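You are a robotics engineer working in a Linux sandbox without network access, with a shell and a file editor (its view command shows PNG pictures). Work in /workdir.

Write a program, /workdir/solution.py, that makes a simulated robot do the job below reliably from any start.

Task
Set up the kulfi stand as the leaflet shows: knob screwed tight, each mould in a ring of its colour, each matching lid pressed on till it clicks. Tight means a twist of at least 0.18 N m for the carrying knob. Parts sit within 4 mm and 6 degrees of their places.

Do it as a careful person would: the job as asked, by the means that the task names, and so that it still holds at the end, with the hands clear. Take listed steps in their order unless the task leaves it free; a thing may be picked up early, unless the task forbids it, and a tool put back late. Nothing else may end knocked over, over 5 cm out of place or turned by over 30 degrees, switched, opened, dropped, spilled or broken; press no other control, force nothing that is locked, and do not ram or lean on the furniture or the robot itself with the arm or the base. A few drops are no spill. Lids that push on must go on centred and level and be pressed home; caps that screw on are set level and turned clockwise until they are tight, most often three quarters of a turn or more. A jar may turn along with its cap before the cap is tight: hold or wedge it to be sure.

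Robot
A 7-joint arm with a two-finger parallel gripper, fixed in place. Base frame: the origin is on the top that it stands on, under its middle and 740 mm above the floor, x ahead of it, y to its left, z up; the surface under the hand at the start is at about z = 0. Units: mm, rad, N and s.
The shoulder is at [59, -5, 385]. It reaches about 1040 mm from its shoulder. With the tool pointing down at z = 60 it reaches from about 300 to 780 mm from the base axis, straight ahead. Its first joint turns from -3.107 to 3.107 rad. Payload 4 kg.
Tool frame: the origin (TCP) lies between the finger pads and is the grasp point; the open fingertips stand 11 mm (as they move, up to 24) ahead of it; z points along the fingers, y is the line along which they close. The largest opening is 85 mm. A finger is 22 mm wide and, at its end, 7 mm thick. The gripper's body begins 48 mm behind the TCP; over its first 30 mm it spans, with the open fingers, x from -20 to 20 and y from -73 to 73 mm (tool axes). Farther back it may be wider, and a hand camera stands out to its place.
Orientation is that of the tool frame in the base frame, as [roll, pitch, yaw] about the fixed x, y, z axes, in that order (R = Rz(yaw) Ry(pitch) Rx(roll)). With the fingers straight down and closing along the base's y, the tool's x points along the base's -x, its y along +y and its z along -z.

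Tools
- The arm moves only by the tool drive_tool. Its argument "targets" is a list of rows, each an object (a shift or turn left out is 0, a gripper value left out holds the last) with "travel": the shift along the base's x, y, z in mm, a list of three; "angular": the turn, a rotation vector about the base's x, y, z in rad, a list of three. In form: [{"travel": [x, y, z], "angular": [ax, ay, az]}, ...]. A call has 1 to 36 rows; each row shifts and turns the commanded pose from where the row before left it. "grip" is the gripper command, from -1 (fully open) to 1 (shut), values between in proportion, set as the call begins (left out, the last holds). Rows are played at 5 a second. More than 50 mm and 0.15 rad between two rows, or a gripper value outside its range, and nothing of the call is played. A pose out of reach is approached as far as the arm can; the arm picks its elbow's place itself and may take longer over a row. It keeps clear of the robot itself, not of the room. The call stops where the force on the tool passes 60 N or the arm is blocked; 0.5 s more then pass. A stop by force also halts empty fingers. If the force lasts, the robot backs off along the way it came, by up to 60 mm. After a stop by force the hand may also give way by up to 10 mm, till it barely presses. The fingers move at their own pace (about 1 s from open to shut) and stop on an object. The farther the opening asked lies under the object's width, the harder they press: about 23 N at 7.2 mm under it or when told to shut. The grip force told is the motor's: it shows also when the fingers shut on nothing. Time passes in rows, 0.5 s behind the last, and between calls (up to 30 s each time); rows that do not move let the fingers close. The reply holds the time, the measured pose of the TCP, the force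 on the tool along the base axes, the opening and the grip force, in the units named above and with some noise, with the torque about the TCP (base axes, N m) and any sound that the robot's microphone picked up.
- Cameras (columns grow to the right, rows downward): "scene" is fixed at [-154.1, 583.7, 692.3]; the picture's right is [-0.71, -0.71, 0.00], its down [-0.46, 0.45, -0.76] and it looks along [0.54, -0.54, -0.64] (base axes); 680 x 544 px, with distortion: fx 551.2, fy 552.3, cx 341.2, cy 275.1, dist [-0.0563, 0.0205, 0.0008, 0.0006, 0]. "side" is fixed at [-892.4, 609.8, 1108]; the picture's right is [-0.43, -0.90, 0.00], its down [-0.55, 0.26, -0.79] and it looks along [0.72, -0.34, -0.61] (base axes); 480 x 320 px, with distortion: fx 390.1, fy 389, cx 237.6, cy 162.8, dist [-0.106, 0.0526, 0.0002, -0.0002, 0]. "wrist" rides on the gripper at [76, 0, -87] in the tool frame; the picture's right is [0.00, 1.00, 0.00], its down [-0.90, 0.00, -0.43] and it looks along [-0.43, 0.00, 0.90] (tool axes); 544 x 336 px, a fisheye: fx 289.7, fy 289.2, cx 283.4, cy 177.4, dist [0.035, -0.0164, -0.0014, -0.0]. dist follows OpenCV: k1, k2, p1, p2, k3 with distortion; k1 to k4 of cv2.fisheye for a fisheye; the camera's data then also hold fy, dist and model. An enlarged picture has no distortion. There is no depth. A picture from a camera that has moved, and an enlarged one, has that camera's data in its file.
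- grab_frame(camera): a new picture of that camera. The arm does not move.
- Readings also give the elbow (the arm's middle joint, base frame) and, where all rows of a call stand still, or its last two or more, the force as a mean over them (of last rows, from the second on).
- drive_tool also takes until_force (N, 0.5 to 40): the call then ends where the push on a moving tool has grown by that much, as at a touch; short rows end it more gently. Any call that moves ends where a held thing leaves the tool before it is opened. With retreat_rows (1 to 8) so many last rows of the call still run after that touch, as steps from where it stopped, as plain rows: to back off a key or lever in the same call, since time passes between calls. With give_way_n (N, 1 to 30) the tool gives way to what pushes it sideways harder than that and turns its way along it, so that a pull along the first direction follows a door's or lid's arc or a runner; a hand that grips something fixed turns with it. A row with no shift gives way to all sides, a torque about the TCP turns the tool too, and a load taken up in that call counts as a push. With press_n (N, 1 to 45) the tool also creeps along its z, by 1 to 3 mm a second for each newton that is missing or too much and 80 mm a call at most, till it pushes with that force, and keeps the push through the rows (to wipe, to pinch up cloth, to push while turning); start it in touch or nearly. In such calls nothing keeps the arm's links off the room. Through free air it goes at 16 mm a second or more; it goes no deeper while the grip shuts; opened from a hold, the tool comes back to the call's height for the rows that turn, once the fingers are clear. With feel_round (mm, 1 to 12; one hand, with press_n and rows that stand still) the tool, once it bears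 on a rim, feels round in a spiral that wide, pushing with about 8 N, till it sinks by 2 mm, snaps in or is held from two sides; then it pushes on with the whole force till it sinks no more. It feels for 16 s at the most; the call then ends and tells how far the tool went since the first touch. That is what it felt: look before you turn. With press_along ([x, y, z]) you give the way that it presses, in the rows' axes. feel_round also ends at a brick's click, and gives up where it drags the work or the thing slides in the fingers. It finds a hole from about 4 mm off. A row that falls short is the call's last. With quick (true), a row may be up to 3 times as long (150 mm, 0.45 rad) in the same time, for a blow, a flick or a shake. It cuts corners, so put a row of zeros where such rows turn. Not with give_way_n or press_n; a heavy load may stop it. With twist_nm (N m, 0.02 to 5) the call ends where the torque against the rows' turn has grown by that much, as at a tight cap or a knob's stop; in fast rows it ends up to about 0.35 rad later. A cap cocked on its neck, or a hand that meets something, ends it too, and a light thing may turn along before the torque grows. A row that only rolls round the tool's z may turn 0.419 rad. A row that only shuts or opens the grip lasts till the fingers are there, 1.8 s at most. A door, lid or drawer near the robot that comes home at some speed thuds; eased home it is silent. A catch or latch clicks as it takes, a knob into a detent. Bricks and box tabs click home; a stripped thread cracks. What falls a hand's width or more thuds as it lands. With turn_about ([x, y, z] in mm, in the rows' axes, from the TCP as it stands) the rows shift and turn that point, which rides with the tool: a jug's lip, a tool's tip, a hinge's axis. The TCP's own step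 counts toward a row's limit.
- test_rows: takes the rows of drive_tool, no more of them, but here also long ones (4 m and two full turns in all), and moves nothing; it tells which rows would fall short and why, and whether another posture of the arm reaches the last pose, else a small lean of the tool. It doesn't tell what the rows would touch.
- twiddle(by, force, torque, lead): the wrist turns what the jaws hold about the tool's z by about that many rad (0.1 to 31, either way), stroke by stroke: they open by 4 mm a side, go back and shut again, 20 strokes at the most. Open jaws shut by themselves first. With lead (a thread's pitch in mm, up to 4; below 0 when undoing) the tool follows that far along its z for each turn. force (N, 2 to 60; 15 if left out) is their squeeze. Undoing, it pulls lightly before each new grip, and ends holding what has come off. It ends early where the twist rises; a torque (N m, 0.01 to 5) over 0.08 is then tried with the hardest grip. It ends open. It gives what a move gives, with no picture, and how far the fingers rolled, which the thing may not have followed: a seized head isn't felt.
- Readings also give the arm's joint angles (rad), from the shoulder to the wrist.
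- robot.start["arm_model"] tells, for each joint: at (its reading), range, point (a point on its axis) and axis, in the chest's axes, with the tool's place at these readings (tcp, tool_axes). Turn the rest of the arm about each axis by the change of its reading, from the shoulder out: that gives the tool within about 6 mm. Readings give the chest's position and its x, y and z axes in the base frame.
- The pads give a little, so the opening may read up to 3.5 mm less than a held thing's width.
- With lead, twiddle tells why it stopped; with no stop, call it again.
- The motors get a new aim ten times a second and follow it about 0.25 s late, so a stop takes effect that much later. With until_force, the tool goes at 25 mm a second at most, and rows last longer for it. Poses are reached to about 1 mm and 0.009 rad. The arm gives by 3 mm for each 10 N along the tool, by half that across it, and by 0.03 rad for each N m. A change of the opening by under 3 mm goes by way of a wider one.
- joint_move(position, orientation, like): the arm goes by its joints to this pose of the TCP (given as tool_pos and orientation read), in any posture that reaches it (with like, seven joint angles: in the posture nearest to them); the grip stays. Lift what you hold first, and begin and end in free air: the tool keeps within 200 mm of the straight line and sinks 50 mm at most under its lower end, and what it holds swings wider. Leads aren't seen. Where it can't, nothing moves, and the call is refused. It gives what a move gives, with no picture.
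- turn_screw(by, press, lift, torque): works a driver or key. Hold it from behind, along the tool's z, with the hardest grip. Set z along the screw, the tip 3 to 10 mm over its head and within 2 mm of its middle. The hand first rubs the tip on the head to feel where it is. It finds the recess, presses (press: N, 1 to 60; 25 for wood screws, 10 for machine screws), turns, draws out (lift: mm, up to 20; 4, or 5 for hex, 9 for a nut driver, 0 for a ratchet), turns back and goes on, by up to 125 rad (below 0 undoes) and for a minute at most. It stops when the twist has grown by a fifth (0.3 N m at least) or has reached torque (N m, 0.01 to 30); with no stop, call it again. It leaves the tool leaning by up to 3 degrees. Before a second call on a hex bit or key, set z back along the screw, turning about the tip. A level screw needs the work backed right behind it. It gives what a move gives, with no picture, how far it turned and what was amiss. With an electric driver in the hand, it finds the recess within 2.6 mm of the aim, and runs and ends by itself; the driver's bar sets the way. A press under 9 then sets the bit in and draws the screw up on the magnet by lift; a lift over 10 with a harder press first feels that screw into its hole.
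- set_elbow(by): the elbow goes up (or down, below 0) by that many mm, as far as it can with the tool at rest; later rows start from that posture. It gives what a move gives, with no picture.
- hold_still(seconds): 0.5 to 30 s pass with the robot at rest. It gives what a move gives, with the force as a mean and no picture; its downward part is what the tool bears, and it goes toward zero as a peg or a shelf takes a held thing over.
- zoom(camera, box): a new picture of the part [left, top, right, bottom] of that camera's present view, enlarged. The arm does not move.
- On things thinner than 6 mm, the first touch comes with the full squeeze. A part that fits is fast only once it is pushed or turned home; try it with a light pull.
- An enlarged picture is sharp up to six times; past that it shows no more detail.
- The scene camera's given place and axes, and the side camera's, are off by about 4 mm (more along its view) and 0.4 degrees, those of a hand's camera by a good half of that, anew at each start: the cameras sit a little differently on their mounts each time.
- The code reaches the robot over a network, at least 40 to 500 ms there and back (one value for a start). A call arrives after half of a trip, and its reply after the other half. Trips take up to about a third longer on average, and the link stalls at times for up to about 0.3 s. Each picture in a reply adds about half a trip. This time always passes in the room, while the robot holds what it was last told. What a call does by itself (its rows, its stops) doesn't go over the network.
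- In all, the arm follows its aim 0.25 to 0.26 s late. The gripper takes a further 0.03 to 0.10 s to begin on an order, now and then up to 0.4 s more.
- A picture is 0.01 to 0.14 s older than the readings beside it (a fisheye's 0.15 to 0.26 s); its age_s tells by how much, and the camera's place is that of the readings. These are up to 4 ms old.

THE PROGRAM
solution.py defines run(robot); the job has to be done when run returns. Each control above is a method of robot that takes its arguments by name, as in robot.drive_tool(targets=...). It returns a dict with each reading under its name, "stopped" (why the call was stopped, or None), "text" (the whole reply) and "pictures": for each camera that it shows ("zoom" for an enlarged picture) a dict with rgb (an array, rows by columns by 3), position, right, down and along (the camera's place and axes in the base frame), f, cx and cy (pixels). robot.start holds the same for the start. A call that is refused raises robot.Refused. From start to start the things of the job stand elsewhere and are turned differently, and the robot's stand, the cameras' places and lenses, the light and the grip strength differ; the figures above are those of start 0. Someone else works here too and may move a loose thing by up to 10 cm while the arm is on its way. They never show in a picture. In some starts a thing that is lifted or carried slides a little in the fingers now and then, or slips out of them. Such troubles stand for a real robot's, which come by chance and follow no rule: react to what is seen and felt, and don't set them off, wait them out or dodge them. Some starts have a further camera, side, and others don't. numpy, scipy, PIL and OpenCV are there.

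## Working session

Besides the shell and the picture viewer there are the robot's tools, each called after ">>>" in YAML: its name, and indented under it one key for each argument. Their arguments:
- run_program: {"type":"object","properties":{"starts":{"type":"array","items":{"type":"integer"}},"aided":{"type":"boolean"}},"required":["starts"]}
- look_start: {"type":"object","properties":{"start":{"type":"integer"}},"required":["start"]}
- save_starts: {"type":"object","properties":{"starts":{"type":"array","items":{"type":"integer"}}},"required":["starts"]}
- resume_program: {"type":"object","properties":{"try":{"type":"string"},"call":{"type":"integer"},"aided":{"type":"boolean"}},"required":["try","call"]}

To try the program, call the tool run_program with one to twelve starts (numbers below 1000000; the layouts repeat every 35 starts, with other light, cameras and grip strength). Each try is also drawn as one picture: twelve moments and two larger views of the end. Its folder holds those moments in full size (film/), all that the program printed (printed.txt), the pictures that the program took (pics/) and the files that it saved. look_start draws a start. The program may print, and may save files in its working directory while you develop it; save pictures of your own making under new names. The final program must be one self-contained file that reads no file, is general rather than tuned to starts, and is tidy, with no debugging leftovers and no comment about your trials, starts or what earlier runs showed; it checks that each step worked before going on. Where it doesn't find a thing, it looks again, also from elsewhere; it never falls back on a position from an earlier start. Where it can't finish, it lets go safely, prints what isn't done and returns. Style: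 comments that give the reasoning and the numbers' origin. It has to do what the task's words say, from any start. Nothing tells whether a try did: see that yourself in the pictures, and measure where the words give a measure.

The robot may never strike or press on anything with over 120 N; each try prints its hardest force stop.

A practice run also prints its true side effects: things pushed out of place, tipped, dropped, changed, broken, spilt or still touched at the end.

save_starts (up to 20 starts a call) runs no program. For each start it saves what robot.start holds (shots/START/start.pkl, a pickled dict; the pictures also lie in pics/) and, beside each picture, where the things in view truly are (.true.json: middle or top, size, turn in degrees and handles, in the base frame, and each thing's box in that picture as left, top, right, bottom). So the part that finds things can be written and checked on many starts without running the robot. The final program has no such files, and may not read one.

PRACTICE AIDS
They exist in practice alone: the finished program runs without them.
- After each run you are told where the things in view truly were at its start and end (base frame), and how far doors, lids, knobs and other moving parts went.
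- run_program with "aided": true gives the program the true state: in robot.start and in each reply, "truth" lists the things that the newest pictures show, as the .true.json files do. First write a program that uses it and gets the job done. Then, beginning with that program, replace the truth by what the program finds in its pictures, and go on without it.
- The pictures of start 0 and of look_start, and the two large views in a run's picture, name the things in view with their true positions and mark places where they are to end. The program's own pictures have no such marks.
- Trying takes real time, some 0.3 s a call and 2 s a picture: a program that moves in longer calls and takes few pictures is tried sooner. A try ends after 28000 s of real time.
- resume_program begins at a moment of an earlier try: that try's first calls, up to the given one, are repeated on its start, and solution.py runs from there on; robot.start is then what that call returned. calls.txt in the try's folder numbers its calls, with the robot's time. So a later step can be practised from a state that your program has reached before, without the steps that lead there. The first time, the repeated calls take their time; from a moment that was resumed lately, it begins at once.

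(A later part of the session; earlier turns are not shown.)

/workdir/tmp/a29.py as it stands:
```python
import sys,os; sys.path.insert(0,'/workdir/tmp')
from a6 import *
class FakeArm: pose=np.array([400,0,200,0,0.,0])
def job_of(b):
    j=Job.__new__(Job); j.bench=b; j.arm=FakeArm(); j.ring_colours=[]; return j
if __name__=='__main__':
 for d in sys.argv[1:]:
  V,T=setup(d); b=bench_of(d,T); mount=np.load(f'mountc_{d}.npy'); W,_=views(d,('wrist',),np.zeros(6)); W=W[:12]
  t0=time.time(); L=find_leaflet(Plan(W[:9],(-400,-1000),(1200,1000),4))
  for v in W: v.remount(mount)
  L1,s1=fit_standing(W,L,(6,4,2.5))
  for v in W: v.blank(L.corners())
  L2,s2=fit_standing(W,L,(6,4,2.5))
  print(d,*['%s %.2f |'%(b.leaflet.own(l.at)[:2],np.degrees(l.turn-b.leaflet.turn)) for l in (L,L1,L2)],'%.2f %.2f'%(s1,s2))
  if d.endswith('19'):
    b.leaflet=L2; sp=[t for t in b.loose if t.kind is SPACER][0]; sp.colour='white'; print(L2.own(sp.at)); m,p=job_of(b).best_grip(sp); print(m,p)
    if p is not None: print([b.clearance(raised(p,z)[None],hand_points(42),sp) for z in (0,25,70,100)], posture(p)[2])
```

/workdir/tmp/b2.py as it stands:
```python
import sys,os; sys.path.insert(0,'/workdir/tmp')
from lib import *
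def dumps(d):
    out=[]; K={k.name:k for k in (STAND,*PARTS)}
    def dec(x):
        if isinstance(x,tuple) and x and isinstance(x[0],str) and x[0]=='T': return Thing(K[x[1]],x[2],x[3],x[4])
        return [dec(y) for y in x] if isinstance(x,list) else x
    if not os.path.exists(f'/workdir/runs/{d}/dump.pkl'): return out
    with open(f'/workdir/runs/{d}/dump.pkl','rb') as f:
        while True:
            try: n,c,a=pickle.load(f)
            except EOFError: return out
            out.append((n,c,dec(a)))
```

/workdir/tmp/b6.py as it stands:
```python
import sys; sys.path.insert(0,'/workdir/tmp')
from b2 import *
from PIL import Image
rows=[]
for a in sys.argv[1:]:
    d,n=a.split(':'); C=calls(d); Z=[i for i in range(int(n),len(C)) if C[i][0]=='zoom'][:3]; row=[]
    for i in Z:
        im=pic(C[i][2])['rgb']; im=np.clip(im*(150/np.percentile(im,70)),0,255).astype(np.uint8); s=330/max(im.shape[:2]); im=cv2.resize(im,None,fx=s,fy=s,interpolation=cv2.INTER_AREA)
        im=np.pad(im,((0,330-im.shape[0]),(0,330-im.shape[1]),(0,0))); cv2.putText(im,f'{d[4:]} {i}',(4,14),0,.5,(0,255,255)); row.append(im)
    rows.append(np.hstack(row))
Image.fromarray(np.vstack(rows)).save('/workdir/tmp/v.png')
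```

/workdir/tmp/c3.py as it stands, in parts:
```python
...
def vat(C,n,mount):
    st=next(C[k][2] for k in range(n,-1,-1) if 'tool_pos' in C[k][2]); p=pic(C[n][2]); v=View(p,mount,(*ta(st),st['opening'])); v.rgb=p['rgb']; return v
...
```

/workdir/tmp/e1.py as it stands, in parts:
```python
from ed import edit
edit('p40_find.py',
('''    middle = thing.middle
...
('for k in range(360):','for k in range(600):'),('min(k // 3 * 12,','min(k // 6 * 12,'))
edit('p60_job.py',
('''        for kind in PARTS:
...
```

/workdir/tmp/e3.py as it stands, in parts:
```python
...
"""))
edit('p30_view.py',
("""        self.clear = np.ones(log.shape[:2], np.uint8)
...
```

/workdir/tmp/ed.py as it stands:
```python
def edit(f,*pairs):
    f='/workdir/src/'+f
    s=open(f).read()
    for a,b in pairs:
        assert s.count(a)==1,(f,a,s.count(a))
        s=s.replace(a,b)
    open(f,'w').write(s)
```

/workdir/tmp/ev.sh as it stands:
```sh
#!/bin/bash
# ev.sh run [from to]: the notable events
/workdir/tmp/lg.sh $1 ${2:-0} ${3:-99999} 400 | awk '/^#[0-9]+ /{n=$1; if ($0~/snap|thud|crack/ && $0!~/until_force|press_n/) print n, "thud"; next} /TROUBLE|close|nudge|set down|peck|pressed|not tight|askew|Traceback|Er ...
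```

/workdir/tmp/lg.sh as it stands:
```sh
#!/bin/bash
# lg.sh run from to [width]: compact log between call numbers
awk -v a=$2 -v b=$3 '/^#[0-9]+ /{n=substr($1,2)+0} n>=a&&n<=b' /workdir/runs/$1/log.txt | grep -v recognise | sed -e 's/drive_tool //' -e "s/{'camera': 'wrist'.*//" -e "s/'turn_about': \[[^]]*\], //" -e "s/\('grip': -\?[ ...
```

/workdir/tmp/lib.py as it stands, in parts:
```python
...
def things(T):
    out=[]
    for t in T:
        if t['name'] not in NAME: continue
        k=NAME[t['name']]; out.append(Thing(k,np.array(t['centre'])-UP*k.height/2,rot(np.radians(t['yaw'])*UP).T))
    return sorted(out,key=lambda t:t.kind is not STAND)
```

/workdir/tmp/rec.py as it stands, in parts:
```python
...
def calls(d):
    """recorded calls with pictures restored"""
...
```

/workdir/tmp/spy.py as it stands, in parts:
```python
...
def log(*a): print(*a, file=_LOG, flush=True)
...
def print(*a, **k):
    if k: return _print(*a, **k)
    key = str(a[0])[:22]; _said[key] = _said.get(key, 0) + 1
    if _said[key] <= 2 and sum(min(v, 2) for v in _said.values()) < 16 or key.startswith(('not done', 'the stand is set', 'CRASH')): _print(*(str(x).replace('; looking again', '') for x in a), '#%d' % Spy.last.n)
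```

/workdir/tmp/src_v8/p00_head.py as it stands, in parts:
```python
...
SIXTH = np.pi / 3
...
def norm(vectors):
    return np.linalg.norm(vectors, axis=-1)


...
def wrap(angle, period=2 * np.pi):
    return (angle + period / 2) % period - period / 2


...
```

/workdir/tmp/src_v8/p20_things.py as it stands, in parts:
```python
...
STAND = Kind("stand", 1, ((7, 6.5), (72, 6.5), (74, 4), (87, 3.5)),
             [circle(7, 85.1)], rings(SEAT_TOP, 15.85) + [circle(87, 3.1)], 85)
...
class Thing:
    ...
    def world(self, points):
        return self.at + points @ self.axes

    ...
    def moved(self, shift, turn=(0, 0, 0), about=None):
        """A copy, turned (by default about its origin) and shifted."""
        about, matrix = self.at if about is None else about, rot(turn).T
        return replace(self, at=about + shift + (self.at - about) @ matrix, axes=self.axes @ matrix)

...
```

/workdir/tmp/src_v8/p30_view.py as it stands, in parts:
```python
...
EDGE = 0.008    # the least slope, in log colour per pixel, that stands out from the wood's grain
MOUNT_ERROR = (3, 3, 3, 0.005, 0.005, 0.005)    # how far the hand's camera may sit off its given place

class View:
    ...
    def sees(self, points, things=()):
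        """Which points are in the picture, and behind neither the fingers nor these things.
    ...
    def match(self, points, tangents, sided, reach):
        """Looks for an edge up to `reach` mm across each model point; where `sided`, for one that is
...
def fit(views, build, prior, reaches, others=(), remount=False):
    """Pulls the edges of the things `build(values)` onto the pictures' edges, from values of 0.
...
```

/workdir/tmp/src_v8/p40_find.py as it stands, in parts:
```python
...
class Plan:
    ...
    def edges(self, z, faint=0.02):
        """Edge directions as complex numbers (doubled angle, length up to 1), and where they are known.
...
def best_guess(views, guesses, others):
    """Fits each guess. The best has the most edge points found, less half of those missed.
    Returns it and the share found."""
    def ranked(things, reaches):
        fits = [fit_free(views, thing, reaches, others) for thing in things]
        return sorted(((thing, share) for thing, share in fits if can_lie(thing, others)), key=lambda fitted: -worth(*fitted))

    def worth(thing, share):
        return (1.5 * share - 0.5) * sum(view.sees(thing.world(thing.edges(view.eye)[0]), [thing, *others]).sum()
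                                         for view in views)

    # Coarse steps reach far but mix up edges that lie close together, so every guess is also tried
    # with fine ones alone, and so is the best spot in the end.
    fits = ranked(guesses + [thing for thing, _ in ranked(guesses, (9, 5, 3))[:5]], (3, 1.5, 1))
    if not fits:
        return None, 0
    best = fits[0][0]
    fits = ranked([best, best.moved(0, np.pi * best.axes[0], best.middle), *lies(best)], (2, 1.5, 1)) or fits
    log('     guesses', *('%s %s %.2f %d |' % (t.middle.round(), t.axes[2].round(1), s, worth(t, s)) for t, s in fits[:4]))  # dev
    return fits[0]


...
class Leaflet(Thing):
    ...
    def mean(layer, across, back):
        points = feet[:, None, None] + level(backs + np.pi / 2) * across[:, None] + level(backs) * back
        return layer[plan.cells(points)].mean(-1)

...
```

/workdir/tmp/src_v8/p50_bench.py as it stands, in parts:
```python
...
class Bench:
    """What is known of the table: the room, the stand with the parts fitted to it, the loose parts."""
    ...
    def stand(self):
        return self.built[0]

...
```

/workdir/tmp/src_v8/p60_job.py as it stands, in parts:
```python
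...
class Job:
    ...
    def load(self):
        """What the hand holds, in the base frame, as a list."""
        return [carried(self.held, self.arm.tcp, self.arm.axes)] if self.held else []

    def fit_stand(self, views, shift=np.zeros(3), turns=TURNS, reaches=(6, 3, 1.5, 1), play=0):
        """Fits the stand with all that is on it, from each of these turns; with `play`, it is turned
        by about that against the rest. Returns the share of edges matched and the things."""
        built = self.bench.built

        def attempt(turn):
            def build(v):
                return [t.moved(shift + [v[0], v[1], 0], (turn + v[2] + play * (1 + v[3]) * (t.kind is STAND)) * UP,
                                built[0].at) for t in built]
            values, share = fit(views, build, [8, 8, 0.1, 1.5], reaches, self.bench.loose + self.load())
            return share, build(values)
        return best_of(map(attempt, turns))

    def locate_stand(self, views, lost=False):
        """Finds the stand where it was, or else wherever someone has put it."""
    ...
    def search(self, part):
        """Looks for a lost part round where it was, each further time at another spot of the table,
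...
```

```bash
cd /workdir && grep -h "^calibrate \[" runs/03[0-7]_*/log.txt | awk '{gsub(/[\[\]]/," "); if ($11>0.75) print $5,$6,$7,$8,$9,$10}' | python3 -c "
import sys,numpy as np
a=np.loadtxt(sys.stdin); print(len(a),a.mean(0).round(2),a.std(0).round(2),np.abs(a).max(0))"; tmp/lg.sh 037_start68 28 42 260 | grep -v "^#[0-9]* {" | head -20; tmp/ev.sh 037_start68 160 640; cd tmp; python3 b6.py 037_start68:36 037_start68:156
```

```text
51 [ 0.21 -0.2  -0.   -1.2   0.11 -0.15] [1.39 1.46 2.79 2.15 2.15 1.26] [3.89 4.08 8.41 5.82 4.95 3.5 ]
#28 grab_frame 
   stand [431.25 -85.83   0.  ] 14.7 0.48 truth [-0.8, -0.8, -0.5, -0.3]
#29 zoom 
   calibrate? [ 0.01 -0.15  0.01  0.21  0.82 -3.46] [-5.82  0.54 -0.51] 0.9719202898550725
   calibrate? [-0.   -0.15  0.01  0.11  0.66 -3.54] [-6.41  0.82  0.03] 0.6956521739130435
   calibrate? [-0.   -0.14  0.    0.12  0.66 -3.53] [-6.38  0.76 -0.15] 0.7010869565217391
calibrate [ 0.    0.    0.    0.21  0.82 -3.46] [-5.82  0.54 -0.51] 0.9719202898550725 [-0.8, 0.4, -0.5, 0.2]
found 15 14 [(-44, 751, 9999), (-44, 822, 280), (45, 703, 9999), (45, 755, 280), (135, 64, 280)]
   errors [(stand, [-0.8, 0.4]), (white spacer, [0.1, 0.8]), (rack, [0.3, -1.1]), (black knob, [1.0, 0.4]), (pink mould, [1.8, 0.4]), (pink mould, [1.2, 0.5]), (yellow mould, [-0.0, 1.5]), (yellow mould, [0.8, -0.7]), (green mould, [-0.0, -0.4]), (green mould,
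#32 grab_frame 
#34 grab_frame 
#36 grab_frame 
     stained [779.  56.   6.] 1.73 |
search yellow lid [779.21  55.93   0.  ]
#38 zoom 
#40 zoom 
#42 zoom 
     guesses [779.  56.   5.] [-0.  -0.1 -1. ] 0.61 104 | [779.  56.   7.] [-0.  0.  1.] 0.77 103 | [779.  56.   7.] [-0. -0.  1.] 0.75 100 | [779.  56.   5.] [ 0.  -0.1 -1. ] 0.59 96 |
   close [779.21  55.93   6.5 ] (array([779.17,  56.18,   4.7 ]), array([-0.  , -0.07, -1.  ]), 0.61, ([0.2, 0.2, -2.3], {centre: [779.0, 56.0, 7.0], yaw: 89.0, tilt: 0, foot_top_z: [0.0, 13.0]}))
#162 close [779.21 55. 6. ] ([779.07, 56.55, 4.87]), [ 0.01, 0.01, -1. ]), 0.63, ([0.1, 0.6, -2.1], {centre: [779.0, 56.0, 7.0], tilt: 0, 
#170 ! the white spacer is not between the fingers
#175 ! the white spacer is not where it was
#189 close [402.59 75. 18. ] ([401.36, 76.88, 17.51]), [-0.01, 0.01, 1. ]), 0.77, ([0.4, 0.9, -0.5], {centre: [401.0, 76.0, 18.0], tilt: 0, 
#408 ! stopped in row 10: the held thing left the tool
#422 close [ 658.86 -144. 16.44] ([ 659.46, -143.82, 17.52]), [-0.42, 0. , 0. ]), 0.72, ([-0.5, 0.2, 0.5], {centre: [660.0, -144.0, 17.0], tilt: 85, 
#423 pick pink mould [ 676.35 -179. 12.94] merit -13. [ 641. -105. 25. -1. 0. 0. ]
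#466 pick yellow lid [779.03 56. 13.19] merit -132. [776. 45. 26. -1. -0. 0. ]
#472 set down yellow lid 1.0 24 [ 650. -140. 19.35] -38. [ 641. -127. 46. -1. 1. 0. ]
#490 close [ 637.76 -104. 6. ] ([ 633.53, -107.47, 5.62]), [ 0.02, -0. , -1. ]), 0.84, ([-0.5, 0.5, -1.4], {centre: [634.0, -108.0, 7.0], tilt: 180, 
#491 pick yellow lid [ 633.39 -107. 13.46] merit -125. [ 628. -117. 26. -2. -0. 0. ]
#497 set down yellow lid 1.0 24 [ 465. -262. 19.35] -40. [ 458. -277. 47. 1. 1. 0. ]
#518 close [ 452.98 -286. 6. ] ([ 454.19, -286.13, 6.26]), [-0.01, 0. , 1. ]), 0.94, ([0.2, 0.9, -0.7], {centre: [454.0, -287.0, 7.0], tilt: 0, 
#591 ! the yellow lid is not to be made out in the hand
```

View /workdir/tmp/v.png

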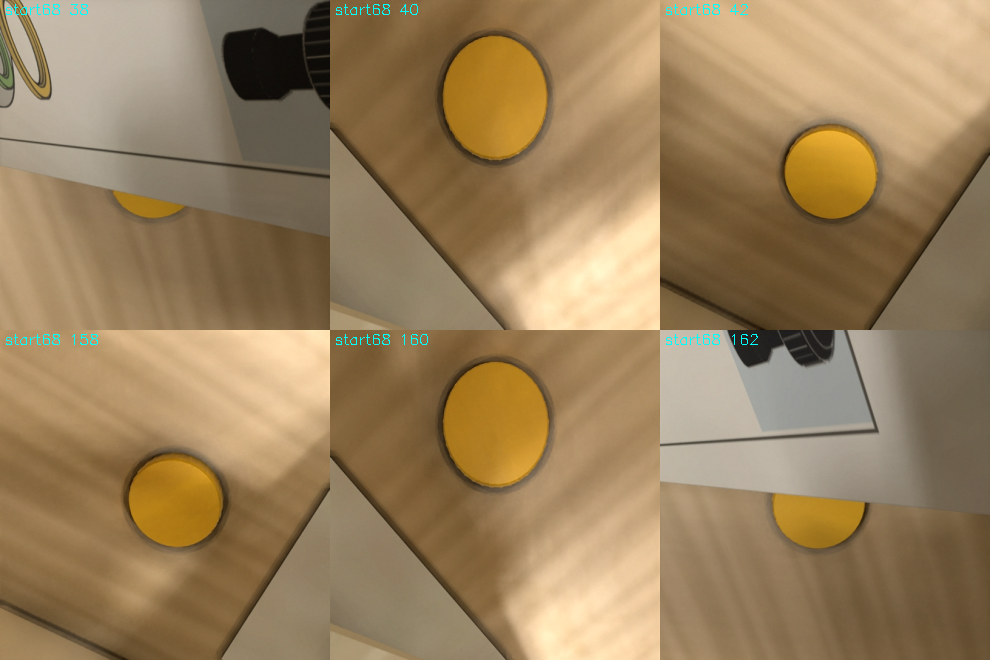

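```bash
cd /workdir && cat > tmp/c15.py <<'E'
import re,glob,numpy as np
rows=[]
for f in sorted(glob.glob('/workdir/runs/03[1-7]_*/log.txt')):
    L=open(f).read().split('\n'); name=''
    for i,l in enumerate(L):
        if l.startswith('search '): name=l.split()[2]
        if l.startswith('     guesses') and L[i+1].startswith('   close') and "'tilt'" in L[i+1]:
            G=[]
            for g in l[12:].split('|')[:-1]:
                v=[float(x) for x in re.findall(r'-?\d+\.?\d*',g)]
                G.append((np.array(v[:3]),np.array(v[3:6]),v[6],v[7]/(1.5*v[6]-.5) if abs(1.5*v[6]-.5)>.02 else 0))
            c=np.array(eval(re.search(r"'centre': (\[.*?\])",L[i+1]).group(1))); tilt=float(re.search(r"'tilt': (\d+)",L[i+1]).group(1))
            ok=[np.linalg.norm(g[0]-c)<6 and (abs(np.degrees(np.arccos(np.clip(g[1][2]/np.linalg.norm(g[1]),-1,1)))-tilt)<25 or name=='spacer') for g in G]
            if any(ok) and not all(ok):
                res=[ok[int(np.argmax([(g[2]-k)*g[3] for g in G]))] for k in (.33,.4,.45,.5,.55,.6)]
                print(f.split('/')[3],name,tilt,''.join('+' if r else '-' for r in res),[(o,g[2],int(g[3])) for o,g in zip(map(bool,ok),G)])
E
python3 tmp/c15.py | sed -e 's/True/T/g;s/False/F/g'
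```

```text
031_start14 lid 0.0 ++++++ [(T, 0.93, 216), (T, 0.93, 214), (F, 0.53, 328), (F, 0.53, 322)]
031_start19 spacer 0.0 ++++++ [(T, 0.84, 153), (T, 0.83, 155), (T, 0.72, 106), (F, 0.25, 112)]
031_start19 spacer 0.0 ++++++ [(T, 0.79, 236), (T, 0.79, 233), (T, 0.81, 165), (F, 0.24, 214)]
031_start5 spacer 0.0 ++++++ [(T, 0.83, 233), (T, 0.83, 233), (T, 0.86, 165), (F, 0.39, 176)]
031_start5 lid 0.0 ++++++ [(T, 0.97, 214), (T, 0.96, 214), (F, 0.51, 335), (F, 0.51, 324)]
031_start5 lid 180.0 +++--- [(T, 0.65, 324), (F, 0.74, 213), (F, 0.46, 299), (F, 0.43, 282)]
031_start5 lid 180.0 ++++++ [(T, 0.86, 326), (T, 0.85, 330), (F, 0.74, 216), (F, 0.72, 215)]
031_start5 lid 180.0 ++++++ [(T, 0.86, 327), (T, 0.81, 331), (F, 0.85, 215), (F, 0.76, 214)]
031_start5 lid 180.0 +++++- [(T, 0.71, 330), (T, 0.65, 326), (F, 0.78, 216), (F, 0.75, 214)]
031_start5 lid 180.0 ++++++ [(T, 0.86, 327), (T, 0.85, 326), (F, 0.81, 213), (F, 0.76, 217)]
031_start5 lid 180.0 ++++++ [(T, 0.88, 332), (T, 0.88, 330), (F, 0.83, 218), (F, 0.77, 216)]
031_start5 lid 180.0 +++++- [(T, 0.71, 329), (T, 0.68, 330), (F, 0.79, 213), (F, 0.77, 216)]
031_start5 lid 180.0 ++++++ [(T, 0.86, 326), (T, 0.85, 329), (F, 0.85, 214), (F, 0.82, 216)]
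031_start5 lid 180.0 ++++++ [(T, 0.71, 329), (T, 0.7, 330), (F, 0.75, 217), (F, 0.72, 213)]
032_start2 lid 0.0 ++++++ [(T, 0.9, 215), (T, 0.89, 215), (F, 0.54, 332), (F, 0.54, 325)]
032_start2 lid 180.0 ++++++ [(T, 0.89, 330), (T, 0.88, 325), (F, 0.84, 213), (F, 0.73, 211)]
032_start2 lid 0.0 ++++++ [(T, 0.89, 216), (T, 0.88, 217), (F, 0.55, 329), (F, 0.18, 304)]
032_start2 lid 0.0 ++++++ [(T, 0.88, 213), (T, 0.87, 214), (F, 0.56, 323), (F, 0.55, 329)]
032_start2 mould 0.0 ++++++ [(T, 0.86, 384), (T, 0.86, 384), (F, 0.39, 294), (F, 0.38, 299)]
032_start2 knob 0.0 ++++++ [(T, 0.93, 277), (T, 0.93, 277), (F, 0.5, 216), (F, 0.48, 213)]
032_start2 spacer 0.0 ++++++ [(T, 0.88, 235), (T, 0.88, 232), (T, 0.81, 165), (F, 0.22, 223)]
032_start26 mould 0.0 ++++++ [(T, 0.93, 265), (T, 0.92, 265), (F, 0.37, 181), (F, 0.34, 0)]
032_start26 lid 0.0 ++++++ [(T, 0.94, 216), (T, 0.94, 215), (F, 0.49, 336), (F, 0.22, 305)]
032_start26 lid 0.0 ++++++ [(T, 0.97, 213), (T, 0.97, 213), (F, 0.51, 324), (F, 0.29, 261)]
032_start26 lid 0.0 ++++++ [(T, 0.93, 214), (T, 0.93, 214), (F, 0.59, 324), (F, 0.56, 329)]
032_start26 mould 0.0 ++++++ [(T, 0.83, 385), (T, 0.83, 381), (F, 0.33, 0), (F, 0.3, 299)]
032_start26 knob 0.0 ++++++ [(T, 0.89, 279), (T, 0.88, 280), (F, 0.53, 223), (F, 0.52, 221)]
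032_start26 spacer 0.0 ++++++ [(T, 0.85, 230), (T, 0.84, 232), (T, 0.84, 167), (F, 0.24, 221)]
032_start5 lid 0.0 ++++++ [(T, 0.92, 214), (T, 0.92, 213), (F, 0.51, 324), (F, 0.5, 336)]
032_start5 lid 0.0 ++++++ [(T, 0.92, 215), (T, 0.91, 216), (F, 0.16, 296), (F, 0.16, 323)]
032_start5 lid 0.0 ++++++ [(T, 0.94, 216), (T, 0.94, 216), (F, 0.55, 332), (F, 0.53, 322)]
032_start5 mould 0.0 ++++++ [(T, 0.82, 378), (T, 0.81, 384), (F, 0.37, 309), (F, 0.36, 299)]
032_start5 knob 0.0 ++++++ [(T, 0.82, 280), (T, 0.81, 281), (F, 0.5, 216), (F, 0.49, 212)]
032_start5 spacer 0.0 ++++++ [(T, 0.77, 236), (T, 0.77, 236), (T, 0.85, 163), (F, 0.21, 205)]
032_start9 lid 0.0 ++++++ [(T, 0.91, 215), (T, 0.91, 215), (F, 0.53, 328), (F, 0.2, 285)]
032_start9 lid 180.0 ++++++ [(T, 0.94, 326), (T, 0.92, 327), (F, 0.83, 213), (F, 0.82, 215)]
032_start9 lid 0.0 ++++++ [(T, 0.89, 214), (T, 0.88, 215), (F, 0.54, 322), (F, 0.21, 297)]
032_start9 lid 0.0 ++++++ [(T, 0.94, 214), (T, 0.92, 215), (F, 0.51, 324), (F, 0.22, 282)]
032_start9 mould 0.0 ++++++ [(T, 0.84, 382), (T, 0.83, 386), (F, 0.43, 282), (F, 0.4, 299)]
032_start9 knob 0.0 ++++++ [(T, 0.89, 276), (T, 0.88, 279), (F, 0.5, 212), (F, 0.49, 212)]
032_start9 spacer 0.0 ++++++ [(T, 0.76, 235), (T, 0.75, 236), (T, 0.78, 162), (F, 0.27, 231)]
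033_start12 mould 17.0 ++++++ [(T, 0.82, 326), (F, 0.51, 267), (F, 0.46, 252), (F, 0.45, 239)]
033_start12 mould 85.0 ++++++ [(T, 0.79, 337), (T, 0.41, 339), (F, 0.42, 261), (T, 0.37, 327)]
033_start12 mould 0.0 ++++++ [(T, 0.83, 378), (T, 0.82, 384), (F, 0.42, 292), (F, 0.4, 279)]
033_start12 mould 0.0 ++++++ [(T, 0.83, 378), (T, 0.82, 380), (F, 0.38, 314), (F, 0.35, 240)]
033_start12 mould 11.0 ++++++ [(T, 0.82, 356), (F, 0.65, 235), (F, 0.61, 228), (T, 0.51, 332)]
033_start12 mould 11.0 ++++++ [(T, 0.82, 357), (F, 0.65, 233), (F, 0.59, 228), (T, 0.48, 336)]
033_start12 mould 11.0 ++++++ [(T, 0.83, 355), (F, 0.65, 229), (F, 0.57, 228), (T, 0.48, 345)]
033_start12 mould 11.0 ++++++ [(T, 0.81, 355), (F, 0.64, 228), (F, 0.61, 224), (T, 0.46, 347)]
033_start12 mould 11.0 ++++++ [(T, 0.81, 346), (F, 0.67, 233), (F, 0.55, 221), (T, 0.48, 327)]
033_start12 mould 11.0 ++++++ [(T, 0.84, 351), (F, 0.69, 229), (F, 0.64, 223), (T, 0.46, 347)]
033_start12 mould 11.0 ++++++ [(T, 0.77, 348), (F, 0.68, 232), (F, 0.62, 220), (T, 0.5, 348)]
033_start12 mould 11.0 ++++++ [(T, 0.82, 352), (F, 0.67, 233), (F, 0.57, 222), (T, 0.47, 336)]
033_start12 mould 11.0 ++++++ [(T, 0.82, 353), (F, 0.66, 232), (T, 0.54, 341), (F, 0.57, 230)]
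033_start12 mould 11.0 ++++++ [(T, 0.83, 351), (F, 0.68, 232), (F, 0.65, 227), (T, 0.47, 336)]
033_start12 mould 11.0 ++++++ [(T, 0.82, 354), (F, 0.67, 235), (F, 0.54, 229), (T, 0.44, 337)]
033_start12 mould 11.0 ++++++ [(T, 0.84, 355), (F, 0.67, 237), (T, 0.51, 347), (F, 0.55, 227)]
033_start12 mould 11.0 ++++++ [(T, 0.85, 350), (F, 0.72, 232), (F, 0.62, 223), (T, 0.49, 348)]
033_start12 mould 11.0 ++++++ [(T, 0.82, 353), (F, 0.66, 232), (F, 0.56, 226), (T, 0.48, 345)]
033_start12 mould 11.0 ++++++ [(T, 0.83, 354), (F, 0.73, 231), (F, 0.55, 218), (T, 0.43, 331)]
033_start12 mould 11.0 ++++++ [(T, 0.84, 352), (F, 0.65, 239), (T, 0.5, 344), (F, 0.58, 221)]
033_start12 mould 11.0 ++++++ [(T, 0.84, 350), (F, 0.67, 231), (T, 0.51, 339), (F, 0.58, 229)]
033_start12 mould 11.0 ++++++ [(T, 0.83, 351), (F, 0.6, 235), (F, 0.59, 225), (T, 0.46, 347)]
033_start12 mould 11.0 ++++++ [(T, 0.81, 353), (F, 0.68, 230), (F, 0.63, 226), (T, 0.51, 343)]
033_start12 mould 11.0 ++++++ [(T, 0.84, 348), (F, 0.69, 231), (T, 0.51, 335), (F, 0.57, 222)]
033_start12 mould 11.0 ++++++ [(T, 0.84, 352), (F, 0.66, 236), (F, 0.63, 224), (T, 0.5, 340)]
033_start12 mould 11.0 ++++++ [(T, 0.86, 351), (F, 0.64, 228), (F, 0.63, 226), (T, 0.52, 335)]
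033_start12 mould 11.0 ++++++ [(T, 0.83, 355), (F, 0.67, 231), (T, 0.51, 347), (F, 0.6, 220)]
033_start12 mould 11.0 ++++++ [(T, 0.83, 351), (F, 0.7, 232), (F, 0.63, 229), (T, 0.51, 332)]
033_start12 mould 11.0 ++++++ [(T, 0.84, 351), (F, 0.63, 229), (F, 0.63, 226), (T, 0.47, 346)]
033_start12 mould 11.0 ++++++ [(T, 0.83, 351), (F, 0.67, 233), (F, 0.55, 224), (T, 0.45, 342)]
033_start19 spacer 0.0 ++++++ [(T, 0.88, 153), (T, 0.88, 153), (T, 0.73, 105), (F, 0.26, 118)]
033_start19 mould 0.0 ++++++ [(T, 0.83, 383), (T, 0.83, 381), (F, 0.25, 296), (F, 0.23, 296)]
033_start20 [384.51 0.0 ++++++ [(T, 0.79, 1674), (T, 0.79, 1674), (F, 0.31, 1399)]
033_start3 [343.46 0.0 ++++++ [(T, 0.8, 1641), (T, 0.8, 1641), (F, 0.31, 1742)]
033_start3 mould 0.0 ++++++ [(T, 0.77, 384), (T, 0.77, 380), (F, 0.42, 300), (F, 0.41, 286)]
033_start3 mould 0.0 ++++++ [(T, 0.76, 379), (T, 0.76, 379), (F, 0.43, 282), (F, 0.37, 290)]
033_start3 mould 85.0 ++++++ [(T, 0.81, 367), (T, 0.43, 358), (F, 0.41, 260), (T, 0.37, 345)]
033_start3 mould 0.0 ++++++ [(T, 0.7, 385), (T, 0.7, 378), (F, 0.42, 300), (F, 0.39, 305)]
033_start3 mould 21.0 ++++++ [(T, 0.7, 338), (T, 0.47, 380), (F, 0.38, 314), (F, 0.36, 299)]
033_start3 lid 107.0 ++---- [(T, 0.68, 286), (F, 0.75, 220), (T, 0.6, 285), (T, 0.56, 282)]
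033_start3 lid 107.0 ++---- [(T, 0.69, 282), (F, 0.77, 213), (T, 0.61, 228), (T, 0.56, 273)]
033_start3 lid 107.0 ++++++ [(T, 0.69, 278), (F, 0.67, 217), (T, 0.56, 285), (T, 0.58, 248)]
033_start3 lid 107.0 ++---- [(T, 0.66, 283), (F, 0.74, 214), (T, 0.6, 272), (T, 0.54, 287)]
033_start3 lid 107.0 ++++++ [(T, 0.74, 283), (F, 0.71, 212), (T, 0.57, 278), (T, 0.55, 286)]
033_start31 mould 0.0 ++++++ [(T, 0.89, 265), (T, 0.88, 269), (F, 0.44, 218), (F, 0.41, 217)]
033_start31 spacer 0.0 ++++++ [(T, 0.86, 235), (T, 0.85, 234), (T, 0.88, 164), (F, 0.35, 240)]
033_start31 mould 85.0 ++++++ [(T, 0.85, 334), (T, 0.84, 334), (F, 0.38, 299), (F, 0.37, 345)]
033_start31 mould 0.0 ++++++ [(T, 0.85, 381), (T, 0.85, 379), (F, 0.46, 294), (F, 0.4, 299)]
033_start7 spacer 0.0 ++++++ [(T, 0.86, 202), (T, 0.86, 201), (T, 0.79, 150), (F, 0.27, 189)]
033_start7 knob 84.0 ++++++ [(T, 0.78, 274), (T, 0.61, 272), (T, 0.47, 263), (F, 0.45, 274)]
033_start7 knob 0.0 ++++++ [(T, 0.92, 279), (T, 0.92, 279), (F, 0.5, 220), (F, 0.49, 212)]
033_start7 knob 178.0 ++++++ [(T, 0.76, 217), (T, 0.75, 219), (F, 0.46, 284), (F, 0.46, 278)]
033_start7 knob 178.0 ++++++ [(T, 0.69, 222), (T, 0.69, 220), (F, 0.51, 271), (F, 0.47, 278)]
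033_start7 knob 178.0 ++++++ [(T, 0.69, 224), (T, 0.69, 220), (F, 0.49, 268), (F, 0.48, 277)]
033_start7 knob 178.0 ++++++ [(T, 0.73, 221), (T, 0.72, 218), (F, 0.49, 285), (F, 0.48, 272)]
033_start7 knob 178.0 ++++++ [(T, 0.75, 219), (T, 0.74, 221), (F, 0.51, 275), (F, 0.45, 279)]
033_start7 knob 178.0 ++++++ [(T, 0.75, 222), (T, 0.75, 222), (F, 0.49, 276), (F, 0.47, 287)]
033_start7 knob 178.0 ++++++ [(T, 0.67, 213), (T, 0.65, 218), (F, 0.47, 282), (F, 0.47, 273)]
033_start7 knob 178.0 ++++++ [(T, 0.71, 223), (T, 0.7, 220), (F, 0.47, 287), (F, 0.46, 268)]
033_start7 knob 178.0 ++++++ [(T, 0.72, 218), (T, 0.71, 221), (F, 0.48, 286), (F, 0.48, 272)]
033_start7 knob 178.0 ++++++ [(T, 0.73, 221), (T, 0.73, 218), (F, 0.53, 284), (F, 0.51, 283)]
033_start7 knob 178.0 ++++++ [(T, 0.65, 223), (T, 0.65, 221), (F, 0.51, 279), (F, 0.46, 278)]
033_start7 knob 178.0 ++++++ [(T, 0.69, 218), (T, 0.68, 221), (F, 0.54, 283), (F, 0.49, 285)]
033_start7 knob 178.0 ++++++ [(T, 0.74, 218), (T, 0.73, 220), (F, 0.48, 286), (F, 0.45, 279)]
033_start7 knob 178.0 ++++++ [(T, 0.74, 221), (T, 0.73, 223), (F, 0.47, 287), (F, 0.45, 274)]
033_start7 knob 178.0 ++++++ [(T, 0.72, 222), (T, 0.71, 223), (F, 0.47, 287), (F, 0.47, 268)]
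033_start7 knob 178.0 ++++++ [(T, 0.73, 220), (T, 0.73, 220), (F, 0.48, 272), (F, 0.44, 293)]
033_start7 knob 178.0 ++++++ [(T, 0.75, 220), (T, 0.75, 220), (F, 0.51, 271), (F, 0.46, 278)]
033_start7 knob 178.0 ++++++ [(T, 0.71, 223), (T, 0.71, 221), (F, 0.51, 283), (F, 0.49, 272)]
033_start7 knob 178.0 ++++++ [(T, 0.74, 222), (T, 0.73, 223), (F, 0.51, 283), (F, 0.5, 280)]
033_start7 knob 178.0 ++++++ [(T, 0.75, 219), (T, 0.75, 219), (F, 0.49, 276), (F, 0.48, 272)]
033_start7 knob 178.0 ++++++ [(T, 0.72, 218), (T, 0.71, 221), (F, 0.49, 268), (F, 0.46, 278)]
033_start7 knob 178.0 ++++++ [(T, 0.74, 219), (T, 0.73, 218), (F, 0.52, 282), (F, 0.49, 280)]
034_start41 knob 84.0 ++++++ [(T, 0.74, 273), (T, 0.5, 276), (T, 0.41, 260), (F, 0.37, 290)]
034_start41 knob 0.0 ++++++ [(T, 0.95, 278), (T, 0.95, 276), (F, 0.47, 214), (F, 0.45, 222)]
034_start48 knob 0.0 ++++++ [(T, 0.9, 279), (T, 0.9, 279), (F, 0.5, 224), (F, 0.5, 212)]
034_start50 lid 0.0 ++++++ [(T, 0.92, 214), (T, 0.92, 213), (F, 0.55, 319), (F, 0.53, 335)]
034_start67 mould 0.0 ++++++ [(T, 0.87, 330), (T, 0.86, 331), (F, 0.28, 262), (F, 0.25, 288)]
034_start67 lid 0.0 ++++++ [(T, 0.93, 215), (T, 0.93, 215), (F, 0.57, 326), (F, 0.54, 325)]
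037_start35 mould 0.0 ++++++ [(T, 0.88, 331), (T, 0.88, 331), (F, 0.29, 323), (F, 0.28, 287)]
037_start36 mould 0.0 ++++++ [(T, 0.87, 332), (T, 0.86, 332), (F, 0.29, 230), (F, 0.26, 245)]
037_start36 mould 0.0 ++++++ [(T, 0.75, 379), (T, 0.74, 386), (F, 0.24, 299), (F, 0.23, 296)]
037_start40 lid 0.0 ++++++ [(T, 0.89, 215), (T, 0.89, 215), (F, 0.16, 300), (F, 0.15, 287)]
037_start50 [254.66 0.0 ++++++ [(T, 0.77, 1673), (T, 0.77, 1673), (F, 0.29, 1461)]
037_start50 knob 0.0 ++++++ [(T, 0.9, 281), (T, 0.9, 278), (F, 0.47, 204), (F, 0.46, 221)]
037_start50 lid 0.0 ++++++ [(T, 0.93, 213), (T, 0.92, 215), (F, 0.52, 317), (F, 0.51, 328)]
037_start54 spacer 0.0 ++++++ [(T, 0.88, 153), (T, 0.87, 154), (T, 0.75, 105), (F, 0.29, 153)]
037_start54 lid 0.0 ++++++ [(T, 0.94, 214), (T, 0.94, 214), (F, 0.57, 335), (F, 0.56, 329)]
037_start68 lid 0.0 -+++++ [(F, 0.61, 250), (T, 0.77, 157), (T, 0.75, 160), (F, 0.59, 249)]
037_start68 lid 0.0 -+++++ [(F, 0.63, 267), (T, 0.82, 157), (T, 0.81, 156), (F, 0.61, 265)]
037_start68 spacer 0.0 ++++++ [(T, 0.77, 236), (T, 0.76, 234), (T, 0.8, 164), (F, 0.2, 215)]
037_start68 lid 180.0 ++++++ [(T, 0.84, 331), (T, 0.82, 324), (F, 0.77, 216), (F, 0.74, 216)]
037_start68 lid 0.0 ++++++ [(T, 0.94, 218), (T, 0.94, 216), (F, 0.53, 328), (F, 0.49, 331)]
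```

```bash
cd /workdir && cat > tmp/c16.py <<'E'
import re,glob,numpy as np
R=[]
for f in sorted(glob.glob('/workdir/runs/03[2-7]_*/log.txt')):
    cal=False; last=''
    for l in open(f):
        if l.startswith('#'): last=l.split()[1]; n=l.split()[0]
        if l.startswith('calibrate') : cal=True
        m=re.match(r'   stand \[.*\] (\S+) (\S+) truth (\[.*\])',l)
        if m:
            e=eval(m.group(3)); R.append((cal,last,float(m.group(2)),np.hypot(e[0],e[1]),abs(e[3]),f.split('/')[3]+n))
for cal in (False,True):
  for last in ('grab_frame','zoom'):
    S=[r for r in R if r[0]==cal and r[1]==last]
    if not S: continue
    s=np.array([r[2] for r in S]); print(cal,last,len(S),np.quantile(s,[0,.01,.05,.25,.5,.9]).round(2))
    print('   bad',[(r[5],r[2],round(r[3]),r[4]) for r in S if (r[3]>(3 if cal else 9) or r[4]>3.5)][:25])
E
python3 tmp/c16.py; cat tmp/c12.py
```

```text
False grab_frame 176 [0.27 0.28 0.28 0.41 0.56 0.89]
   bad [('037_start36#46', 0.41, 232, 11.9)]
True grab_frame 174 [0.39 0.42 0.52 0.57 0.61 0.73]
   bad [('033_start7#182', 0.55, 1, 8.4), ('033_start7#197', 0.56, 1, 8.3), ('033_start7#213', 0.6, 1, 8.4), ('033_start7#228', 0.61, 1, 8.3), ('033_start7#243', 0.61, 1, 8.4), ('033_start7#258', 0.59, 1, 8.3), ('033_start7#274', 0.56, 1, 8.3), ('033_start7#289', 0.58, 1, 8.4), ('033_start7#304', 0.59, 1, 8.3), ('033_start7#319', 0.61, 1, 8.3), ('033_start7#335', 0.6, 1, 8.3), ('033_start7#350', 0.58, 1, 8.3), ('033_start7#365', 0.58, 0, 8.4), ('033_start7#380', 0.56, 1, 8.3), ('033_start7#396', 0.62, 1, 8.3), ('033_start7#411', 0.56, 1, 8.3), ('033_start7#426', 0.55, 1, 8.4), ('033_start7#442', 0.59, 1, 8.3), ('033_start7#457', 0.59, 1, 8.4), ('033_start7#472', 0.59, 1, 8.3), ('033_start7#488', 0.58, 1, 8.3), ('033_start7#503', 0.57, 1, 8.4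), ('037_start36#52', 0.42, 5, 1.1), ('037_start36#58', 0.42, 7, 1.8)]
True zoom 841 [0.13 0.54 0.6  0.66 0.7  0.76]
   bad [('034_start57#75', 0.4, 5, 4.2), ('034_start69#39', 0.13, 74, 3.5), ('037_start45#150', 0.48, 2, 5.8)]
from c3 import *
from a29 import job_of
ds=sorted(x.split('/')[-1] for x in glob.glob('/workdir/runs/03[0134]_start*'))
for d in ds:
    C=calls(d); Z=[i for i,c in enumerate(C[:40]) if c[0]=='grab_frame'][:9]; W=[vat(C,n,np.zeros(6)) for n in Z]; st=things(C[0][2]['truth'])[0]
    b=Bench(None,Thing(STAND,st.at*[1,1,0]+[3,-2,0])); j=job_of(b); j.held=None; sh=[]
    f=j.fit_stand
    def spy(*a,**k): r=f(*a,**k); sh.append(r[0]); return r
    j.fit_stand=spy; rim=b.stand.world(STAND.face[0][:,0]); globals()['truth']=lambda *a:0
    import lib; lib.truth=lambda *a:0
    try: j.locate_stand([max(W,key=lambda view: view.sees(rim).mean()/norm(view.eye-rim).mean())],lost=True)
    except Trouble as e: print(e)
    print(d[2:].replace('_start',':'),'%.2f %.0f %.1f |'%(max(sh[-90:]),norm((b.stand.at-st.at)[:2]),np.degrees(wrap(b.stand.turn-st.turn,SIXTH))),end=' ',flush=True)
```

```bash
cd /workdir/tmp && python3 - <<'E'
from ed import edit
edit('p40_find.py',
("Fits each guess. The best has the most edge points found, less half of those missed.","Fits each guess. The best has the most edge points found, beyond the 0.4 that any guess gets."),
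("return (1.5 * share - 0.5) * sum(view.sees(thing.world(thing.edges(view.eye)[0]), [thing, *others]).sum()\n                                         for view in views)",
 "return (share - 0.4) * sum(view.sees(thing.world(thing.edges(view.eye)[0]), [thing, *others]).sum()\n                                   for view in views)"))
edit('p30_view.py',("MOUNT_ERROR = (3, 3, 3, 0.005","MOUNT_ERROR = (3, 3, 4, 0.005"))
edit('p60_job.py',
("""        built = self.bench.built

        def attempt(turn):
            def build(v):
                return [t.moved(shift""","""        built = self.bench.built
        unknown = () if self.mount.any() else MOUNT_ERROR    # until the camera is calibrated

        def attempt(turn):
            def build(v):
                return [t.moved(shift"""),
("fit(views, build, [8, 8, 0.1, 1.5], reaches, self.bench.loose + self.load())","fit(views, build, [8, 8, 0.1, 1.5, *unknown], reaches, self.bench.loose + self.load(), bool(unknown))"))
E
cd .. && ./build.sh dev && cd tmp && cat a29.py | head -20 && cat > c17.py <<'E'
from c3 import *
from a29 import job_of
import lib
lib.truth=lambda *a:0
ds=sorted(x.split('/')[-1] for x in glob.glob('/workdir/runs/03[47]_start*'))
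for d in ds:
    C=calls(d); Z=[i for i,c in enumerate(C[:40]) if c[0]=='grab_frame'][:12]; W=[vat(C,n,np.zeros(6)) for n in Z]; st=things(C[0][2]['truth'])[0]
    b=Bench(None,Thing(STAND,st.at*[1,1,0]+[3,-2,0])); j=job_of(b); j.held=None; j.mount=np.zeros(6); sh=[]
    f=j.fit_stand
    def spy(*a,**k): r=f(*a,**k); sh.append(r[0]); return r
    j.fit_stand=spy; rim=b.stand.world(STAND.face[0][:,0]); t0=time.time(); out=[]
    for k,v in enumerate([max(W[:9],key=lambda view: view.sees(rim).mean()/norm(view.eye-rim).mean())]+W[9:]):
        sh.clear()
        try: j.locate_stand([v],lost=k==0)
        except Trouble as e: out.append('T')
        out.append('%.2f/%.0f/%.0f'%(max(sh[-90:]),norm((b.stand.at-st.at)[:2]),np.degrees(wrap(b.stand.turn-st.turn,SIXTH))))
    print(d[2:].replace('_start',':'),*out,'%.0fs'%(time.time()-t0),flush=True)
E
timeout 570 python3 c17.py
```

```text
1997 solution.py
import sys,os; sys.path.insert(0,'/workdir/tmp')
from a6 import *
class FakeArm: pose=np.array([400,0,200,0,0.,0])
def job_of(b):
    j=Job.__new__(Job); j.bench=b; j.arm=FakeArm(); j.ring_colours=[]; return j
if __name__=='__main__':
 for d in sys.argv[1:]:
  V,T=setup(d); b=bench_of(d,T); mount=np.load(f'mountc_{d}.npy'); W,_=views(d,('wrist',),np.zeros(6)); W=W[:12]
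  t0=time.time(); L=find_leaflet(Plan(W[:9],(-400,-1000),(1200,1000),4))
  for v in W: v.remount(mount)
  L1,s1=fit_standing(W,L,(6,4,2.5))
  for v in W: v.blank(L.corners())
  L2,s2=fit_standing(W,L,(6,4,2.5))
  print(d,*['%s %.2f |'%(b.leaflet.own(l.at)[:2],np.degrees(l.turn-b.leaflet.turn)) for l in (L,L1,L2)],'%.2f %.2f'%(s1,s2))
  if d.endswith('19'):
    b.leaflet=L2; sp=[t for t in b.loose if t.kind is SPACER][0]; sp.colour='white'; print(L2.own(sp.at)); m,p=job_of(b).best_grip(sp); print(m,p)
    if p is not None: print([b.clearance(raised(p,z)[None],hand_points(42),sp) for z in (0,25,70,100)], posture(p)[2])
4:36 0.89/7/-0 0.67/4/-0 0.74/4/-0 0.78/4/-0 2s
4:39 0.94/2/-0 0.77/2/-0 0.76/1/-0 0.85/1/-0 2s
4:41 0.87/2/1 0.86/2/0 0.85/2/0 0.88/1/0 2s
4:43 0.95/1/0 0.86/0/0 0.85/1/-0 0.91/1/-0 2s
4:45 1.00/1/0 0.90/3/0 0.91/1/0 0.95/1/0 1s
4:46 0.97/3/-1 0.89/4/-0 0.90/3/-0 0.86/3/-0 1s
4:48 0.87/4/0 0.87/1/0 0.87/1/0 0.86/2/0 2s
4:50 0.96/2/0 0.90/2/0 0.92/1/0 0.94/1/-0 1s
4:51 0.97/3/1 0.90/3/0 0.89/3/1 0.87/2/1 2s
4:57 0.97/2/-0 0.93/1/-0 0.92/2/0 0.92/2/0 2s
4:67 0.99/4/1 0.82/1/1 0.86/3/1 0.85/3/1 1s
4:69 0.98/1/0 0.94/1/0 0.93/3/0 0.89/1/0 1s
7:35 0.94/3/-0 0.87/0/0 0.85/2/0 0.84/3/0 2s
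7:36 0.87/7/-0 0.95/4/-0 0.68/5/-0 0.74/5/-0 4s
7:40 0.97/1/-0 0.89/1/0 0.92/1/-0 0.94/1/-0 1s
7:44 0.93/1/-1 0.83/1/-0 0.78/0/0 0.84/0/0 1s
7:45 1.00/1/0 0.91/3/0 0.91/1/0 0.95/2/0 1s
7:50 0.96/2/-0 0.90/2/0 0.92/2/0 0.92/1/-0 1s
7:54 0.97/3/0 0.86/2/0 0.85/3/0 0.89/3/0 2s
7:57 0.97/2/-0 0.92/1/-0 0.92/1/0 0.92/1/0 2s
7:64 0.96/3/0 0.91/3/-0 0.86/4/-0 0.94/2/-0 1s
7:66 0.96/3/-0 0.86/2/0 0.86/4/0 0.90/3/-0 1s
7:68 0.95/3/-0 0.89/3/0 0.86/2/0 0.89/1/0 2s
7:71 0.96/3/-1 0.88/2/-0 0.89/3/-0 0.88/2/-0 2s
```

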